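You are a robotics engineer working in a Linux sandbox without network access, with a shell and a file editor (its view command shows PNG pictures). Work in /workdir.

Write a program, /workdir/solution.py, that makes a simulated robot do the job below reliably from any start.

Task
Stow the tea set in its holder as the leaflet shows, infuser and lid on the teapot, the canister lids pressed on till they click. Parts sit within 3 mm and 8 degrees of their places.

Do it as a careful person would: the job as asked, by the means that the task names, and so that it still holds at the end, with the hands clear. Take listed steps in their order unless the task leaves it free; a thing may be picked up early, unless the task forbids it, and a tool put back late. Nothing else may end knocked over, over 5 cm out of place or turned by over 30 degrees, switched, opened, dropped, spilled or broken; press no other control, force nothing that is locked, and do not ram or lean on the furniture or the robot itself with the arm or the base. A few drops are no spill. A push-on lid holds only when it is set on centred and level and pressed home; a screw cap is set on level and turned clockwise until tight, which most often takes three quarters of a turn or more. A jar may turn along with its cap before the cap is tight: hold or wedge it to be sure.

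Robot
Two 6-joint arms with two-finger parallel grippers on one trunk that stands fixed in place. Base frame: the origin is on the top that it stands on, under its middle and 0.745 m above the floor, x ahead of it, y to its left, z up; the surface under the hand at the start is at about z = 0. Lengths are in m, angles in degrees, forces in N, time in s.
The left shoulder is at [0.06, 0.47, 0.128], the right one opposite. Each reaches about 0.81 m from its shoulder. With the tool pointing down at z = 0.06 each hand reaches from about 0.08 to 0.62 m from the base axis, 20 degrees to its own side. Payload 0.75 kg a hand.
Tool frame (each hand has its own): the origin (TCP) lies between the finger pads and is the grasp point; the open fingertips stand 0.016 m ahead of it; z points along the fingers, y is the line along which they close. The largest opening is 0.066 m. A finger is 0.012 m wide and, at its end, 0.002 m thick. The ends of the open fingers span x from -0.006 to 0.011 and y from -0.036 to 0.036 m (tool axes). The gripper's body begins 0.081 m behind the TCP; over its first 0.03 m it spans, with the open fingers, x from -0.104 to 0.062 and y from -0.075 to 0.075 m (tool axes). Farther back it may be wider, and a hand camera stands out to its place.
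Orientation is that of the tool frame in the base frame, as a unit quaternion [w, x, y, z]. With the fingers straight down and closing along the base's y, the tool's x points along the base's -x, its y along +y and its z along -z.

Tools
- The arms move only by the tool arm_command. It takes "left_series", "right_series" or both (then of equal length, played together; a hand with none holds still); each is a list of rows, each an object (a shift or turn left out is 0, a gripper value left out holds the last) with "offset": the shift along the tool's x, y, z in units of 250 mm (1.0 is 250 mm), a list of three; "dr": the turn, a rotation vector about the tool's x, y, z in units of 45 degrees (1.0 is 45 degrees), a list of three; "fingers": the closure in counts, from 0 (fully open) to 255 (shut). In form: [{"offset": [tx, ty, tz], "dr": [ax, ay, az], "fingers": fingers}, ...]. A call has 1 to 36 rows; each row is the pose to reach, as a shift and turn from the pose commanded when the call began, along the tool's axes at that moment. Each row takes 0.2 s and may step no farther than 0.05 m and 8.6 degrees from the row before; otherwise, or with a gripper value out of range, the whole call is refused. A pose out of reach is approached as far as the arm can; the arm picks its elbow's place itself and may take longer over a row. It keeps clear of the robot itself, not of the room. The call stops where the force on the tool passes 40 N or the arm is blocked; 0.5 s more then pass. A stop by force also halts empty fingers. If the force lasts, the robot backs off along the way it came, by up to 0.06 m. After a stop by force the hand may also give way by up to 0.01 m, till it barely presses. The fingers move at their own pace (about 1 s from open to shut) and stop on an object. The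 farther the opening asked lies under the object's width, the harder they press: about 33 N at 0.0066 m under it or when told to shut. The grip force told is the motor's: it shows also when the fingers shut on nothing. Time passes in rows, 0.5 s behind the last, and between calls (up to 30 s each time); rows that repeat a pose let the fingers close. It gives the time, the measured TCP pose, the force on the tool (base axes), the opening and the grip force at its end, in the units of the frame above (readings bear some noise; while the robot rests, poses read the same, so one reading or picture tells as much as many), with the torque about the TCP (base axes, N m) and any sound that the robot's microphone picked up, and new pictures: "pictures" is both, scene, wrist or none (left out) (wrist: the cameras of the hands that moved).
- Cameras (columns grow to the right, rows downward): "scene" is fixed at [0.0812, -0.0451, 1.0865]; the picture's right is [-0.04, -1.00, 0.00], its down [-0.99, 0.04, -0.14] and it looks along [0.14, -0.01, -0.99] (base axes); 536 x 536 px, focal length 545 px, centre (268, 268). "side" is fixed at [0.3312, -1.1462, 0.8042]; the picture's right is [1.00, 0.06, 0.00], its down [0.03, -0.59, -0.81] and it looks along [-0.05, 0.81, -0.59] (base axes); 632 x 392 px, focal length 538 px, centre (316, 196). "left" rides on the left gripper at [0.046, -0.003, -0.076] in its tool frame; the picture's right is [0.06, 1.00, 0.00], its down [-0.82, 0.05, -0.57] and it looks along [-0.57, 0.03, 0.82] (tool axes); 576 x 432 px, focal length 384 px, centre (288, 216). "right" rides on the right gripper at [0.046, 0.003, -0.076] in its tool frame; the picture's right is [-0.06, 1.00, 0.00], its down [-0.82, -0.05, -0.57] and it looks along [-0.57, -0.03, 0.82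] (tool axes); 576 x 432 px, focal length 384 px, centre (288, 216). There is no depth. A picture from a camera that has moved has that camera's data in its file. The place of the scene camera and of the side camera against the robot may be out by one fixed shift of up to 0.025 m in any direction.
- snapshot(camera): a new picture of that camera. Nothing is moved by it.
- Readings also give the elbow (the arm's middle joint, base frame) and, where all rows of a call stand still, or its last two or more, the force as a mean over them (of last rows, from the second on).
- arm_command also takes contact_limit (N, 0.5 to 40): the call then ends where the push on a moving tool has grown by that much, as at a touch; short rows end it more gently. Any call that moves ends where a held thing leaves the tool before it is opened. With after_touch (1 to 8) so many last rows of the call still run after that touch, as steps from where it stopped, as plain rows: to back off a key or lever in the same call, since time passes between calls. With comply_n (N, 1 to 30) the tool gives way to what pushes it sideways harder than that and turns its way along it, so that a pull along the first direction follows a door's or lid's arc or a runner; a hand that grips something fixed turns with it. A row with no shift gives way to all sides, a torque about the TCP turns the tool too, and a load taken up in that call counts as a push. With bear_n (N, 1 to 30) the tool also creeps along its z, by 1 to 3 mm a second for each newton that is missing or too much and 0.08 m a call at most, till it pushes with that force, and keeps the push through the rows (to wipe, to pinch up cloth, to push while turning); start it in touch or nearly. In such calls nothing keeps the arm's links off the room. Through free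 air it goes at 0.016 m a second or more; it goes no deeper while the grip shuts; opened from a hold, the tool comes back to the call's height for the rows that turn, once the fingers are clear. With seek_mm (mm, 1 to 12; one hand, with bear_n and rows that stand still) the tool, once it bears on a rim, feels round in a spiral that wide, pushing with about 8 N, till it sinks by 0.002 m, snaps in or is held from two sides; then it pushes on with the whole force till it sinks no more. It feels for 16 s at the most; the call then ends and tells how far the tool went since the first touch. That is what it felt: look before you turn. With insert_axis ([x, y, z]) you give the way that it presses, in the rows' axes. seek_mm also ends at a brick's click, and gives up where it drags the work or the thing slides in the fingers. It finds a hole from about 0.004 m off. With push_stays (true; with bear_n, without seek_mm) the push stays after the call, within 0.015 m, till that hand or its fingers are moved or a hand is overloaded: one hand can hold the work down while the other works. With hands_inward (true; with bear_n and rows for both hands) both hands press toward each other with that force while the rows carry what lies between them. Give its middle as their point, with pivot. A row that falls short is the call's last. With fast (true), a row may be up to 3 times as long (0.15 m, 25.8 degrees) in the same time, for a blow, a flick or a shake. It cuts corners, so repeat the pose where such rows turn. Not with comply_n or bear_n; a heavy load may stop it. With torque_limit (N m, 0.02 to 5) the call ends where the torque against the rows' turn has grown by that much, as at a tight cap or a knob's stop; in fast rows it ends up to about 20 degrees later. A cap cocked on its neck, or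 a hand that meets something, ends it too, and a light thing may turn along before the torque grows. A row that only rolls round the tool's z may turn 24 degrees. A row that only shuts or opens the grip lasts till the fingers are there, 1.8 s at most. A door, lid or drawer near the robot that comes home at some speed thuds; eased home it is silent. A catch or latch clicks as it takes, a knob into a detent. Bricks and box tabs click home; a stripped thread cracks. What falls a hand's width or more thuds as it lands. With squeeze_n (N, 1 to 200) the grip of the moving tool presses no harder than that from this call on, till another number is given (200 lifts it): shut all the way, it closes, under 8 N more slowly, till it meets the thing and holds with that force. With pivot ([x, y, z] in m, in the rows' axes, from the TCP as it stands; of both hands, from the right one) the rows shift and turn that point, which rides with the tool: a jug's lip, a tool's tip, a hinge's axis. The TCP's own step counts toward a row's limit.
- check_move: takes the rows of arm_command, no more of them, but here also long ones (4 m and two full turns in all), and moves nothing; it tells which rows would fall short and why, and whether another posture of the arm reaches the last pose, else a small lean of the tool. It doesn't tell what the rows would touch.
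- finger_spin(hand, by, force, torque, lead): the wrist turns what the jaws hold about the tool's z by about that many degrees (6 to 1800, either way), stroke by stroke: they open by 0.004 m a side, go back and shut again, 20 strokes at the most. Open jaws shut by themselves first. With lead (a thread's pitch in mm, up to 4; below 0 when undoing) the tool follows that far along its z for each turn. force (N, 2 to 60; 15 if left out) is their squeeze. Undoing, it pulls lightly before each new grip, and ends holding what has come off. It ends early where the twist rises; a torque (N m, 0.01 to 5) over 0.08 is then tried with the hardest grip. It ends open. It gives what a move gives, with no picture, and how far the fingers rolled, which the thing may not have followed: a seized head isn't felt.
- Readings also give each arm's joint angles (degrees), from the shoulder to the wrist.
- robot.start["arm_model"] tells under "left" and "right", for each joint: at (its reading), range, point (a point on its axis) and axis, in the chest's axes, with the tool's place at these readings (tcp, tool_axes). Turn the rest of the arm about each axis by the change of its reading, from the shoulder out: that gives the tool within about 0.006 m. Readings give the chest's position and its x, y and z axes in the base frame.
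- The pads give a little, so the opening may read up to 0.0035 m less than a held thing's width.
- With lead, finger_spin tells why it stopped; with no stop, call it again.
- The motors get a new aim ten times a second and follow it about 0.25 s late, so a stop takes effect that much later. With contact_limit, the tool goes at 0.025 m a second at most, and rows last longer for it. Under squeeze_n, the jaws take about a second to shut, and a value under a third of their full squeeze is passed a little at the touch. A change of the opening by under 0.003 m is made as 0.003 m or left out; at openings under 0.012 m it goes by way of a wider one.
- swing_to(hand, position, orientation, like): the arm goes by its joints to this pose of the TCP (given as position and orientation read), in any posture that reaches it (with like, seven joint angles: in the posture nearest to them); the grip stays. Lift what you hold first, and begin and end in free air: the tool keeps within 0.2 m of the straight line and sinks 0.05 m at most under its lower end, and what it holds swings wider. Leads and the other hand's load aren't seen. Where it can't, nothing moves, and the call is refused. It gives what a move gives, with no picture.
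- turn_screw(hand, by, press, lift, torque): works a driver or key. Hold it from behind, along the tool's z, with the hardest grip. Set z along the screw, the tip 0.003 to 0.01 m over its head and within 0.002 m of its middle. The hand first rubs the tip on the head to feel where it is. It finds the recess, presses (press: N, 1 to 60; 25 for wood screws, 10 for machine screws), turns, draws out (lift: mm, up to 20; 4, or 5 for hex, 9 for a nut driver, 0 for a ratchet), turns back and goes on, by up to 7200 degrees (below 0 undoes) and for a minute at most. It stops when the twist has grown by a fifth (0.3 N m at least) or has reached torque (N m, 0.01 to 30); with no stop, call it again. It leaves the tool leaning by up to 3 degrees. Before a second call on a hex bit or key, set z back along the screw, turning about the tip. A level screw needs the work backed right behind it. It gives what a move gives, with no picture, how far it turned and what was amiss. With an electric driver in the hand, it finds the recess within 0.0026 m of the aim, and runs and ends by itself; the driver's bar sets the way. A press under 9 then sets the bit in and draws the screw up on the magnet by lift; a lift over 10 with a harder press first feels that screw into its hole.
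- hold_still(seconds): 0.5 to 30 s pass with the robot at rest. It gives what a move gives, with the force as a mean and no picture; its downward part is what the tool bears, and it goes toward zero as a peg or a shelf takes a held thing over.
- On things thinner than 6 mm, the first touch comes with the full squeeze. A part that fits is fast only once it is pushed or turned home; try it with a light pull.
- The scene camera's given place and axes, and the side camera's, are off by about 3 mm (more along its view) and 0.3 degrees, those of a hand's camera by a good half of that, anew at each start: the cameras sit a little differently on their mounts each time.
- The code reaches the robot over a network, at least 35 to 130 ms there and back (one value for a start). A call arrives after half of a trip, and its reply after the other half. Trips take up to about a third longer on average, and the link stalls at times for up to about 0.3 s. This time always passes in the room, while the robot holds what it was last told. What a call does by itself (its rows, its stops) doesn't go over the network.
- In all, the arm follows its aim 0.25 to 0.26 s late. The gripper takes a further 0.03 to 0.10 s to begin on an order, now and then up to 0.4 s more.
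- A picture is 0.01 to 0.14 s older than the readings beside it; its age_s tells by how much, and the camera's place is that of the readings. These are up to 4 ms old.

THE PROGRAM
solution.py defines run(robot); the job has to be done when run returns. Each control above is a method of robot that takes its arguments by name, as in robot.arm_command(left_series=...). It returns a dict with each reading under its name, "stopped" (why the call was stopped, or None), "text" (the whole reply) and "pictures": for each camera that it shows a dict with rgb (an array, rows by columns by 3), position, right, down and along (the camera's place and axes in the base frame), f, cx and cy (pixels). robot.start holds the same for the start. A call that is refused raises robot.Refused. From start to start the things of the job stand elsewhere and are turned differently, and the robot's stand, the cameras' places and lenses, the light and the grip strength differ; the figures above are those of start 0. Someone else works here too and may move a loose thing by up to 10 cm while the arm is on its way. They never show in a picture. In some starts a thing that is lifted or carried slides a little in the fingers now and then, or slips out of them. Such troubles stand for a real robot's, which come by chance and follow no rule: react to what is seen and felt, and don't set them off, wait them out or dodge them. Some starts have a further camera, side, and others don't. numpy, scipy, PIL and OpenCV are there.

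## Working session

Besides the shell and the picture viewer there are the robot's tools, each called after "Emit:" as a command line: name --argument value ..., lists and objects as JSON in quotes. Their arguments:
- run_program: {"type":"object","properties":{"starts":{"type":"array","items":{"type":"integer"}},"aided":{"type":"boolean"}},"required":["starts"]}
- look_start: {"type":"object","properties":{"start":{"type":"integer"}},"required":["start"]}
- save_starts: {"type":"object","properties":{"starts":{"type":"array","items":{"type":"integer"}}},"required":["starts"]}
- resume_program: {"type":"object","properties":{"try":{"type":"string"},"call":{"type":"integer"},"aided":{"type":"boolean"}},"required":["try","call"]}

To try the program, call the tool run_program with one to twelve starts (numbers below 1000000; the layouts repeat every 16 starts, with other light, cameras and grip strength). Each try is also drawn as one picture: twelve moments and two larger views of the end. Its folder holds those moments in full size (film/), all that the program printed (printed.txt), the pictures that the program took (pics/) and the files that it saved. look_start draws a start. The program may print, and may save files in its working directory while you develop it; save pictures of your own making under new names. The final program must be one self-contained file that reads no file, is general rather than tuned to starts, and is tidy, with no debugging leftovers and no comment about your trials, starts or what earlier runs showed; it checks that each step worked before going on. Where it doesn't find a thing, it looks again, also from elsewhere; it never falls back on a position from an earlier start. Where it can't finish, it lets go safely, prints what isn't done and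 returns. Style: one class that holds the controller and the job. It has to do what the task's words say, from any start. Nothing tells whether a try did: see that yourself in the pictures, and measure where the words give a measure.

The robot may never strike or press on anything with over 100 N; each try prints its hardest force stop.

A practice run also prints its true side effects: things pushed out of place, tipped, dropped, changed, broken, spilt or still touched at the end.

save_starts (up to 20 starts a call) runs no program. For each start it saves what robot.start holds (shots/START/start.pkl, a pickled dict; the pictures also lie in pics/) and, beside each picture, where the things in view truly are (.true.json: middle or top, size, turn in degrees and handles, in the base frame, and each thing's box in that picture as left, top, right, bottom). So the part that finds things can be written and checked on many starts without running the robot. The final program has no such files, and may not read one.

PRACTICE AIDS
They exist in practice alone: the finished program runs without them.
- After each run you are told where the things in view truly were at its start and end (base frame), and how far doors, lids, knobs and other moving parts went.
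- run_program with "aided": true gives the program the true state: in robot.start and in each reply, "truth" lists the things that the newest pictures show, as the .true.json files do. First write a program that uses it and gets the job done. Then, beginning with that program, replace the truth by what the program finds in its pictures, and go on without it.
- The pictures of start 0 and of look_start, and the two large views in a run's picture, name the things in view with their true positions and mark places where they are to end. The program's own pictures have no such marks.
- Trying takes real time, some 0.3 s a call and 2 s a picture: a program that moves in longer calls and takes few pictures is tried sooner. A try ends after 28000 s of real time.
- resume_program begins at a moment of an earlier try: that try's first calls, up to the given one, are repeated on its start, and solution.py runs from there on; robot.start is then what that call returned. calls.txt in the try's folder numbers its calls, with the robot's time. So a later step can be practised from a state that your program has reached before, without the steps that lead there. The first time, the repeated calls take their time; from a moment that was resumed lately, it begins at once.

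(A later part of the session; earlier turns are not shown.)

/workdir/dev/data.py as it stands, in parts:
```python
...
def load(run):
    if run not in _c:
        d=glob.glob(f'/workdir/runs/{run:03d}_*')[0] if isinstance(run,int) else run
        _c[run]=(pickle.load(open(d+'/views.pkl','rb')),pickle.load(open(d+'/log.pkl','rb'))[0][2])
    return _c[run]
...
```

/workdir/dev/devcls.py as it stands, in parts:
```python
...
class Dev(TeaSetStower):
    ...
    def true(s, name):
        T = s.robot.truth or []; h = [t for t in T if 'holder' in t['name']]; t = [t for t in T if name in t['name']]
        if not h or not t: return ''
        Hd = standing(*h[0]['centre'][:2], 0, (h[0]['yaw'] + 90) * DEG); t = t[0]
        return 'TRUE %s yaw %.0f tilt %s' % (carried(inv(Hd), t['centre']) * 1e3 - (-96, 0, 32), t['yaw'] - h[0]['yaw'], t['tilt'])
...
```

```bash
cd /workdir && python - <<'E'
import json
for s in (120,127,131):
    t=json.load(open(f'shots/{s}/pics/000_scene.true.json'))
    if s==131: print(json.dumps(t)[:2500])
E
sed -n 1785,1885p solution.py
```

```text
{"time_s": 0.0, "things": [{"name": "tea set holder", "centre": [0.366, 0.047, 0.015], "size": [0.33, 0.236, 0.03], "yaw": -86.0, "tilt": 0, "foot_top_z": [0.0, 0.03], "box": [133, 164, 300, 283]}, {"name": "tasting cup", "centre": [0.085, 0.162, 0.018], "size": [0.049, 0.049, 0.036], "yaw": -155.0, "tilt": 0, "foot_top_z": [0.0, 0.036], "box": [134, 343, 162, 371]}, {"name": "aroma cup", "centre": [0.178, 0.361, 0.025], "size": [0.033, 0.033, 0.05], "yaw": 100.0, "tilt": 0, "foot_top_z": [0.0, 0.05], "box": [35, 298, 61, 320]}, {"name": "tasting cup", "centre": [0.078, -0.102, 0.018], "size": [0.049, 0.049, 0.036], "yaw": -115.0, "tilt": 0, "foot_top_z": [0.0, 0.036], "box": [277, 347, 303, 375]}, {"name":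 "aroma cup", "centre": [0.289, 0.259, 0.025], "size": [0.033, 0.033, 0.05], "yaw": 65.0, "tilt": 0, "foot_top_z": [0.0, 0.05], "box": [95, 243, 118, 266]}, {"name": "tasting cup", "centre": [0.315, -0.304, 0.018], "size": [0.049, 0.049, 0.036], "yaw": -145.0, "tilt": 0, "foot_top_z": [0.0, 0.036], "box": [376, 231, 402, 257]}, {"name": "aroma cup", "centre": [0.254, -0.19, 0.025], "size": [0.033, 0.033, 0.05], "yaw": -14.0, "tilt": 0, "foot_top_z": [0.0, 0.05], "box": [324, 260, 343, 283]}, {"name": "tasting cup", "centre": [0.466, -0.177, 0.018], "size": [0.049, 0.049, 0.036], "yaw": 116.0, "tilt": 0, "foot_top_z": [0.0, 0.036], "box": [311, 164, 332, 190]}, {"name": "aroma cup", "centre": [0.254, -0.374, 0.025], "size": [0.033, 0.033, 0.05], "yaw": 107.0, "tilt": 0, "foot_top_z": [0.0, 0.05], "box": [415, 260, 438, 283]}, {"name": "clay teapot", "centre": [0.343, 0.337, 0.023], "size": [0.107, 0.06, 0.045], "yaw": -12.0, "tilt": 0, "foot_top_z": [0.0, 0.045], "box": [66, 232, 88, 249]}, {"name": "tea infuser", "centre": [0.448, 0.316, 0.019], "size": [0.041, 0.041, 0.038], "yaw": -117.0, "tilt": 0, "foot_top_z": [0.0, 0.038], "box": [76, 173, 96, 191]}, {"name": "teapot lid", "centre": [0.247, 0.438, 0.013], "size": [0.041, 0.041, 0.026], "yaw": -124.0, "tilt": 0, "foot_top_z": [0.0, 0.026]}, {"name": "tea pitcher", "centre": [0.472, -0.27, 0.03], "size": [0.049, 0.049, 0.06], "yaw": 107.0, "tilt": 0, "foot_top_z": [0.0, 0.06], "box": [354, 172, 375, 189]}, {"name": "black tea canister", "centre": [0.242, -0.454, 0.03], "size": [0.043, 0.043, 0.06], "yaw": -14.0, "tilt": 0, "foot_top_z": [0.0, 0.06], "box": [452, 263, 483, 292]}, {"name": "gold tea canister", "centre": [0.329, -0.211, 0.03], "size": [0.043, 0.043, 0.06], "yaw": -84.0, "tilt": 0, "foot
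                return here
            self.glide(arm, raised(self.tool(arm), over(depth + HOVER)[2, 3] - here[2, 3] - height()))
        raise Setback(f"the {arm.held.kind} does not go into its place")

    def unload(self, arm):
        """Takes the aim back to where the arm is, so that it no longer bears on anything."""
        self.drive(arm, [arm.joints], afresh=True)

    def press(self, arm, point, target, depths):
        """Bears down by steps till the click is heard, then takes the load off."""
        for depth in depths:
            if self.filling not in self.clicked:
                self.lower(arm, point, target - depth * MM * UP)
        self.unload(arm)

    def release(self, arm):
        thing, kind, grip = arm.held, KINDS[arm.held.kind], inv(arm.grip)
        thing.pose, arm.held = self.tool(arm) @ arm.grip, None
        self.set_fingers(arm, loose(arm.hold))
        self.glide(arm, thing.pose @ backed_off(kind, grip, 0.008), stride=0.012)
        self.glide(arm, thing.pose @ look_at(kind, grip))
        self.set_fingers(arm, FULL_OPENING)

    def set_down(self, arm, spot):
        """Sets the held thing on the table. One that is not upright settles as it will, and has to be found again."""
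        thing = arm.held
        self.tried.append((arm, spot @ inv(arm.grip)))
        self.travel(arm, raised(spot, HOVER) @ inv(arm.grip))
        self.see_held(arm, self.look(arm))
        self.glide(arm, raised(spot, 0.007) @ inv(arm.grip), stride=0.008)
        self.lower(arm, arm.grip[:3, 3], spot[:3, 3] - 0.002 * UP)
        self.release(arm)
        if tilt_of(spot) > 5 * DEG:
            return self.forget(thing, fallen=True)
        thing.pose = laid_flat(thing.pose)
        self.see_again(arm, thing, 3)

    def is_seated(self, arm, thing, name):
        """Looks at a thing in its place and tells whether it sits right.

        One that has been put in anew and still looks a little off is judged more mildly, as is a lid that clicked.
        """
        view, seat = self.look(arm), self.holder @ PLACES[name].pose
        fit = self.see_holder(view)
        spread = (2, 2, 2.5, 2.5, 2.5, 3)
        if name == "tongs":
            # From the front a slope looks like a turn, for which their trench has no room.
            thing.pose, spread = fit.pose @ inv(self.holder) @ seat if fit else seat, (2, 1, 2.5, 1, 2.5, 0.3)
        pose = self.see_thing(view, thing, spread, (5, 5, 5, 9, 9, 6))
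        if pose is None:
            self.follow_holder()
            self.forget(thing, fallen=True)
            return False
        thing.pose = self.holder @ inv(fit.pose) @ pose if fit else pose
        miss = inv(seat) @ thing.pose
        turn = 0 if KINDS[thing.kind].round else abs(yaw_of(miss))
        slope = abs(miss[2, 0]) if name == "tongs" else 0
        # A pocket leaves a part little play. In a stack the play adds up, and a rim beneath can look like its own.
        aside, high = (0.0024, 0.0036) if PLACES[name].on else (0.0035, 0.0024)
        fault = max(norm(miss[:2, 3]) / aside, miss[2, 3] / high,
                    tilt_of(miss) / (4 * DEG), turn / (5 * DEG), slope / (1.3 * DEG))
        if fault > 1 + 0.6 * (name in self.clicked) + 0.25 * self.doubts[name]:
            self.doubts[name] += 1
            return False
        thing.pose = laid_flat(thing.pose, seat[2, 3])
        return True

    def press_with_fingertips(self, arm, lid):
        """Presses on the middle of a lid with the shut fingers, and goes back to where it looked from."""
        back, top = self.tool(arm), carried(lid, CANISTER_LID.height * UP)
        self.set_fingers(arm, 0)
        self.glide(arm, frame(top + 0.008 * UP - carried(back, FINGERTIP)) @ back)
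        self.steer(arm, FINGERTIP, top + 0.008 * UP, lid, (1.5, 1.5))
        self.press(arm, FINGERTIP, top, (3, 6, 9, 12, 15))
        self.glide(arm, back)
        self.set_fingers(arm, FULL_OPENING)

    def put(self, arm, name, seat, here):
        """Puts the held thing in its place. A canister's lid is pressed on; the teapot and its parts are centred."""
        thing, self.filling = arm.held, name
        snaps = KINDS[thing.kind].shape is CANISTER_LID
        here = self.insert(arm, seat, here, PLACES[name].depth)
        if snaps:
            self.press(arm, arm.grip[:3, 3], here[:3, 3], (4, 6, 8, 10, 12))
        elif name in ("teapot", "infuser", "teapot lid"):
            self.unload(arm)
            self.steer(arm, arm.grip[:3, 3], here[:3, 3], about_z(arm.joints[0]), (0.6, 0.5))
        self.release(arm)
        if snaps and name not in self.clicked:
            self.press_with_fingertips(arm, here)
        if name == "tongs":
            arm = self.face(middle_of(name, seat), yaw_of(self.holder) + DEG * np.array([0, 8, -8]), (30, 25, 35), 0.15)
        if not self.is_seated(arm, thing, name) or snaps and name not in self.clicked:
            raise Setback(f"the {name} does not sit right")
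        thing.place, thing.lookout = name, (arm, inv(self.holder) @ self.tool(arm))

    def review(self, thing):
        """Looks once more at a placed thing, which a later move may have touched."""
        arm, pose = thing.lookout
        self.travel(arm, self.holder @ pose, FULL_OPENING)
        if not self.is_seated(arm, thing, thing.place):
```

View /workdir/runs/037_start131/film.png

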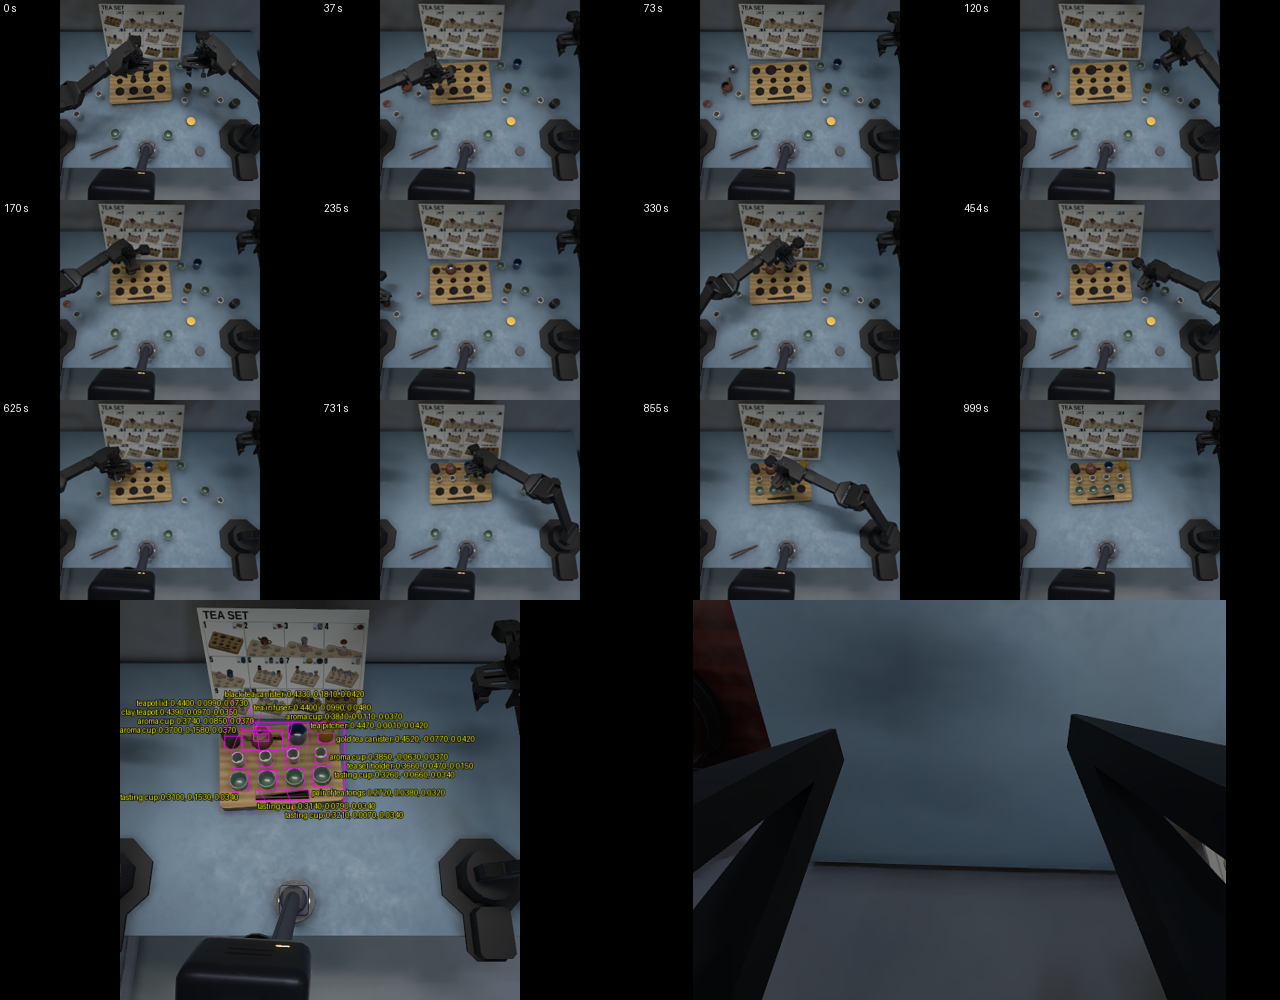

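```bash
cd /workdir && cat > /tmp/rows037.txt <<'E'
124 349 113 -89 296 221 357 223 299 149 359 150 303 1 363 0 301 75 361 75 423 160 423 163 423 162 427 63 421 244 428 -15 253 111 -89 -90 -88
125 357 12 -95 317 127 378 122 311 53 371 49 301 -94 364 -25 306 -23 360 -99 436 51 437 54 437 55 429 -43 443 135 423 -123 262 21 -94 -94 -94
126 357 108 -99 315 152 385 215 328 225 373 143 290 7 362 70 303 79 350 -3 439 140 439 144 438 144 423 46 454 224 410 -32 263 122 -101 -99 -100
127 366 124 -91 319 236 379 235 319 163 378 161 315 15 374 13 316 88 377 85 443 167 444 171 443 171 441 74 445 253 440 -7 271 127 -91 -91 -91
128 347 20 -90 299 132 359 131 299 58 358 57 297 -17 359 -16 299 -91 357 -91 423 65 422 69 423 68 423 -31 424 150 424 -110 250 21 -90 -90 -90
129 368 -17 -93 322 24 387 93 326 97 382 19 317 -50 372 -128 313 -125 377 -54 447 24 447 26 446 26 442 -72 452 108 437 -151 273 -9 -94 -93 -93
130 356 -1 -89 306 110 366 36 306 34 365 109 308 -39 367 -38 308 -112 369 -112 432 44 432 48 431 48 433 -52 431 129 434 -130 261 -3 -89 -88 -89
131 366 47 -86 310 153 370 158 314 79 374 85 326 -66 381 11 321 7 385 -63 439 97 440 99 440 99 447 1 433 181 452 -77 272 38 -86 -87 -86
132 360 -38 -90 311 -2 371 72 310 73 371 1 312 -74 371 -74 312 -149 372 -148 436 7 436 11 436 11 437 -87 435 93 437 -166 265 -40 -90 -89 -90
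133 377 -88 -91 330 24 389 -52 329 -51 389 24 327 -198 387 -199 328 -123 388 -124 454 -44 452 -40 453 -40 453 -139 455 41 452 -219 280 -86 -91 -90 -91
134 353 36 -96 317 151 369 70 308 78 376 145 292 -68 353 -75 301 5 360 -4 433 72 434 74 434 74 423 -23 444 156 415 -102 258 48 -97 -97 -96
135 383 122 -88 331 232 392 158 333 159 391 233 338 11 395 84 335 83 398 12 457 169 458 173 457 172 461 72 456 253 463 -6 288 120 -88 -88 -88
E
python - <<'E'
import numpy as np
rng=np.random.default_rng(0)
ROW=(111,37,-37,-111); cups=np.array([(x,y) for x in (-49,11) for y in ROW],float)
rest=np.array([(76,48-2.4),(76,48),(76,48),(76,-51),(76,130),(76,-130),(-96,0)],float); names=['cup']*8+['teapot','infuser','lid','pitcher','black','gold','tongs']
for l in open('/tmp/rows037.txt'):
    v=np.array(l.split(),float); N=20000
    P=v[4:34].reshape(-1,2)[None]+rng.uniform(-.5,.5,(N,15,2))-(v[1:3]+rng.uniform(-.5,.5,(N,1,2)))
    a=np.radians(v[3]+90+rng.uniform(-.5,.5,N)); c,s=np.cos(a)[:,None],np.sin(a)[:,None]
    Q=np.stack([P[...,0]*c+P[...,1]*s,-P[...,0]*s+P[...,1]*c],-1)
    idx=np.linalg.norm(Q.mean(0)[:8,None]-cups,axis=2).argmin(1)
    E=Q-np.r_[cups[idx],rest]; e=np.linalg.norm(E,axis=2)
    w=np.exp(-0.5*((e**2).sum(1)-(e**2).sum(1).min())/0.9**2); w/=w.sum()
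    m=(E*w[:,None,None]).sum(0); k=np.linalg.norm(m,axis=1).argmax()
    print(int(v[0]),'worst',names[k],m[k].round(1),'P(any>3mm)=%.2f'%(w*(e.max(1)>3)).sum(),' tongs',m[14].round(1),'pitcher',m[11].round(1),'teapot',m[8].round(1))
E
grep -n "tongs" solution.py | head -40
```

```text
124 worst cup [ 0.4 -1.8] P(any>3mm)=0.00  tongs [0.2 0.6] pitcher [ 0.8 -0.5] teapot [-0.6 -0.1]
125 worst cup [ 0.7 -2.1] P(any>3mm)=0.01  tongs [0.3 1. ] pitcher [-0.1  1.5] teapot [-0.5 -0.6]
126 worst lid [-1.6  0.6] P(any>3mm)=0.00  tongs [ 1.  -1.2] pitcher [-0.7  0.4] teapot [-0.1 -0.7]
127 worst pitcher [-0.2  2.1] P(any>3mm)=0.01  tongs [0.7 0.7] pitcher [-0.2  2.1] teapot [-0.1 -1.2]
128 worst infuser [-1.1  0.9] P(any>3mm)=0.00  tongs [-1.   0.5] pitcher [-0. -0.] teapot [-0.2 -0.6]
129 worst tongs [0.3 1.9] P(any>3mm)=0.00  tongs [0.3 1.9] pitcher [0.8 0.2] teapot [ 0.1 -0.2]
130 worst teapot [ 0.4 -1.2] P(any>3mm)=0.00  tongs [ 0.8 -0.5] pitcher [ 0.2 -0.6] teapot [ 0.4 -1.2]
131 worst tongs [ 1.1 -1.7] P(any>3mm)=0.00  tongs [ 1.1 -1.7] pitcher [ 1.  -0.3] teapot [ 0.  -0.6]
132 worst tongs [ 0.7 -1.5] P(any>3mm)=0.00  tongs [ 0.7 -1.5] pitcher [0.3 1.1] teapot [ 0.  -1.2]
133 worst infuser [-1.5  0.6] P(any>3mm)=0.00  tongs [-1.   0.5] pitcher [0.5 0.6] teapot [ 0.3 -0.9]
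134 worst cup [ 0.1 -1.6] P(any>3mm)=0.00  tongs [-0.   1.4] pitcher [-0.1  0.3] teapot [-0.7 -0.6]
135 worst cup [-1.  -1.1] P(any>3mm)=0.00  tongs [0.8 0.7] pitcher [ 0.4 -1. ] teapot [-0.7 -0.6]
341:    if "tongs" not in filled:
527:def tongs_shape():
610:    "tongs": kind(tongs_shape(), "clay", hold(8, 14.5, turns=either_way()),
615:# The tongs go in heel first: tilted, and a little toward their tips.
640:    "tongs": place("tongs", 6, (-0.096, 0), yaw=-90),
908:    """Where parts may stand on the table, by the rings of their tops; the tongs as a long brown streak."""
930:            yield "tongs", standing(*spot[:2], 0, (90 * (width > length) - angle) * DEG)
939:            for turn in range(0, 360, 180 if name == "tongs" else 10)]
957:        if name == "tongs" or colour_at(view, KINDS[name], guess, table) == KINDS[name].colour:
958:            fit = fit_any_turn(view, name, guess, (6 if name == "tongs" else 2, 2, 1.2, 0.3, 0.3))
1028:    tongs, sunk = name == "tongs", 6 * (spot[2] > 0.01)
1029:    tilts = (0, 90) if tongs else range(0, 181, 18) if sunk else RESTING_TILTS
1031:               for rotation in tipped(name, tilt, 15 if tongs or not tilt else 30)]
1032:    fits = [fit_tumbled(view, name, guess, (*[25 if tongs else 11] * 2, 1.5 + sunk, 6, 6, 8)) for guess in guesses]
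1473:                arm = self.face(middle, headings, (22, 14, 6, -4, -14), 0.21 if thing.kind == "tongs" else 0.17)
1570:        or else laid down another way round. The tongs are let go a little higher, as the hand is then on its side.
1573:            height = 0.027 * (name == "tongs" and tilt == 30)
1709:        if thing.kind == "tongs":
1736:        return here if arm.held.kind == "tongs" else self.see_seat(view, seat, here)
1739:        """Sights the tongs' trench with the empty hand, as the shut fingers hide it."""
1744:        """Draws the tongs along by the wrist, till their dipped heel is against the end of the trench."""
1761:        tongs = arm.held.kind == "tongs"
1762:        entry = HEEL_FIRST if tongs else np.eye(4)
1775:            if tongs:
1830:        if name == "tongs":
1841:        slope = abs(miss[2, 0]) if name == "tongs" else 0
1875:        if name == "tongs":
1975:            here = self.rehearse(plan) if name == "tongs" and not plan.aside else plan.goal
```

```bash
cd /workdir && md5sum solution.py runs/036_start112/solution.py runs/037_start135/solution.py && python -m py_compile solution.py && grep -nE "open\(|truth|pickle|np\.load|imread|imwrite" solution.py; grep -n "^class \|^def run\|^import\|^from" solution.py
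```

```text
88f55de1beac9592e6c3fc88e22e0015  solution.py
88f55de1beac9592e6c3fc88e22e0015  runs/036_start112/solution.py
88f55de1beac9592e6c3fc88e22e0015  runs/037_start135/solution.py
8:import itertools
9:from collections import Counter
10:from contextlib import suppress
11:from types import SimpleNamespace
13:import cv2
14:import numpy as np
15:from numpy.linalg import inv, norm
16:from scipy.optimize import least_squares
17:from scipy.spatial.transform import Rotation
25:class Record(SimpleNamespace):
1039:class Setback(Exception):
1043:class NoWay(Setback):
1047:class Lost(Setback):
1051:class TeaSetStower:
2029:def run(robot):
```

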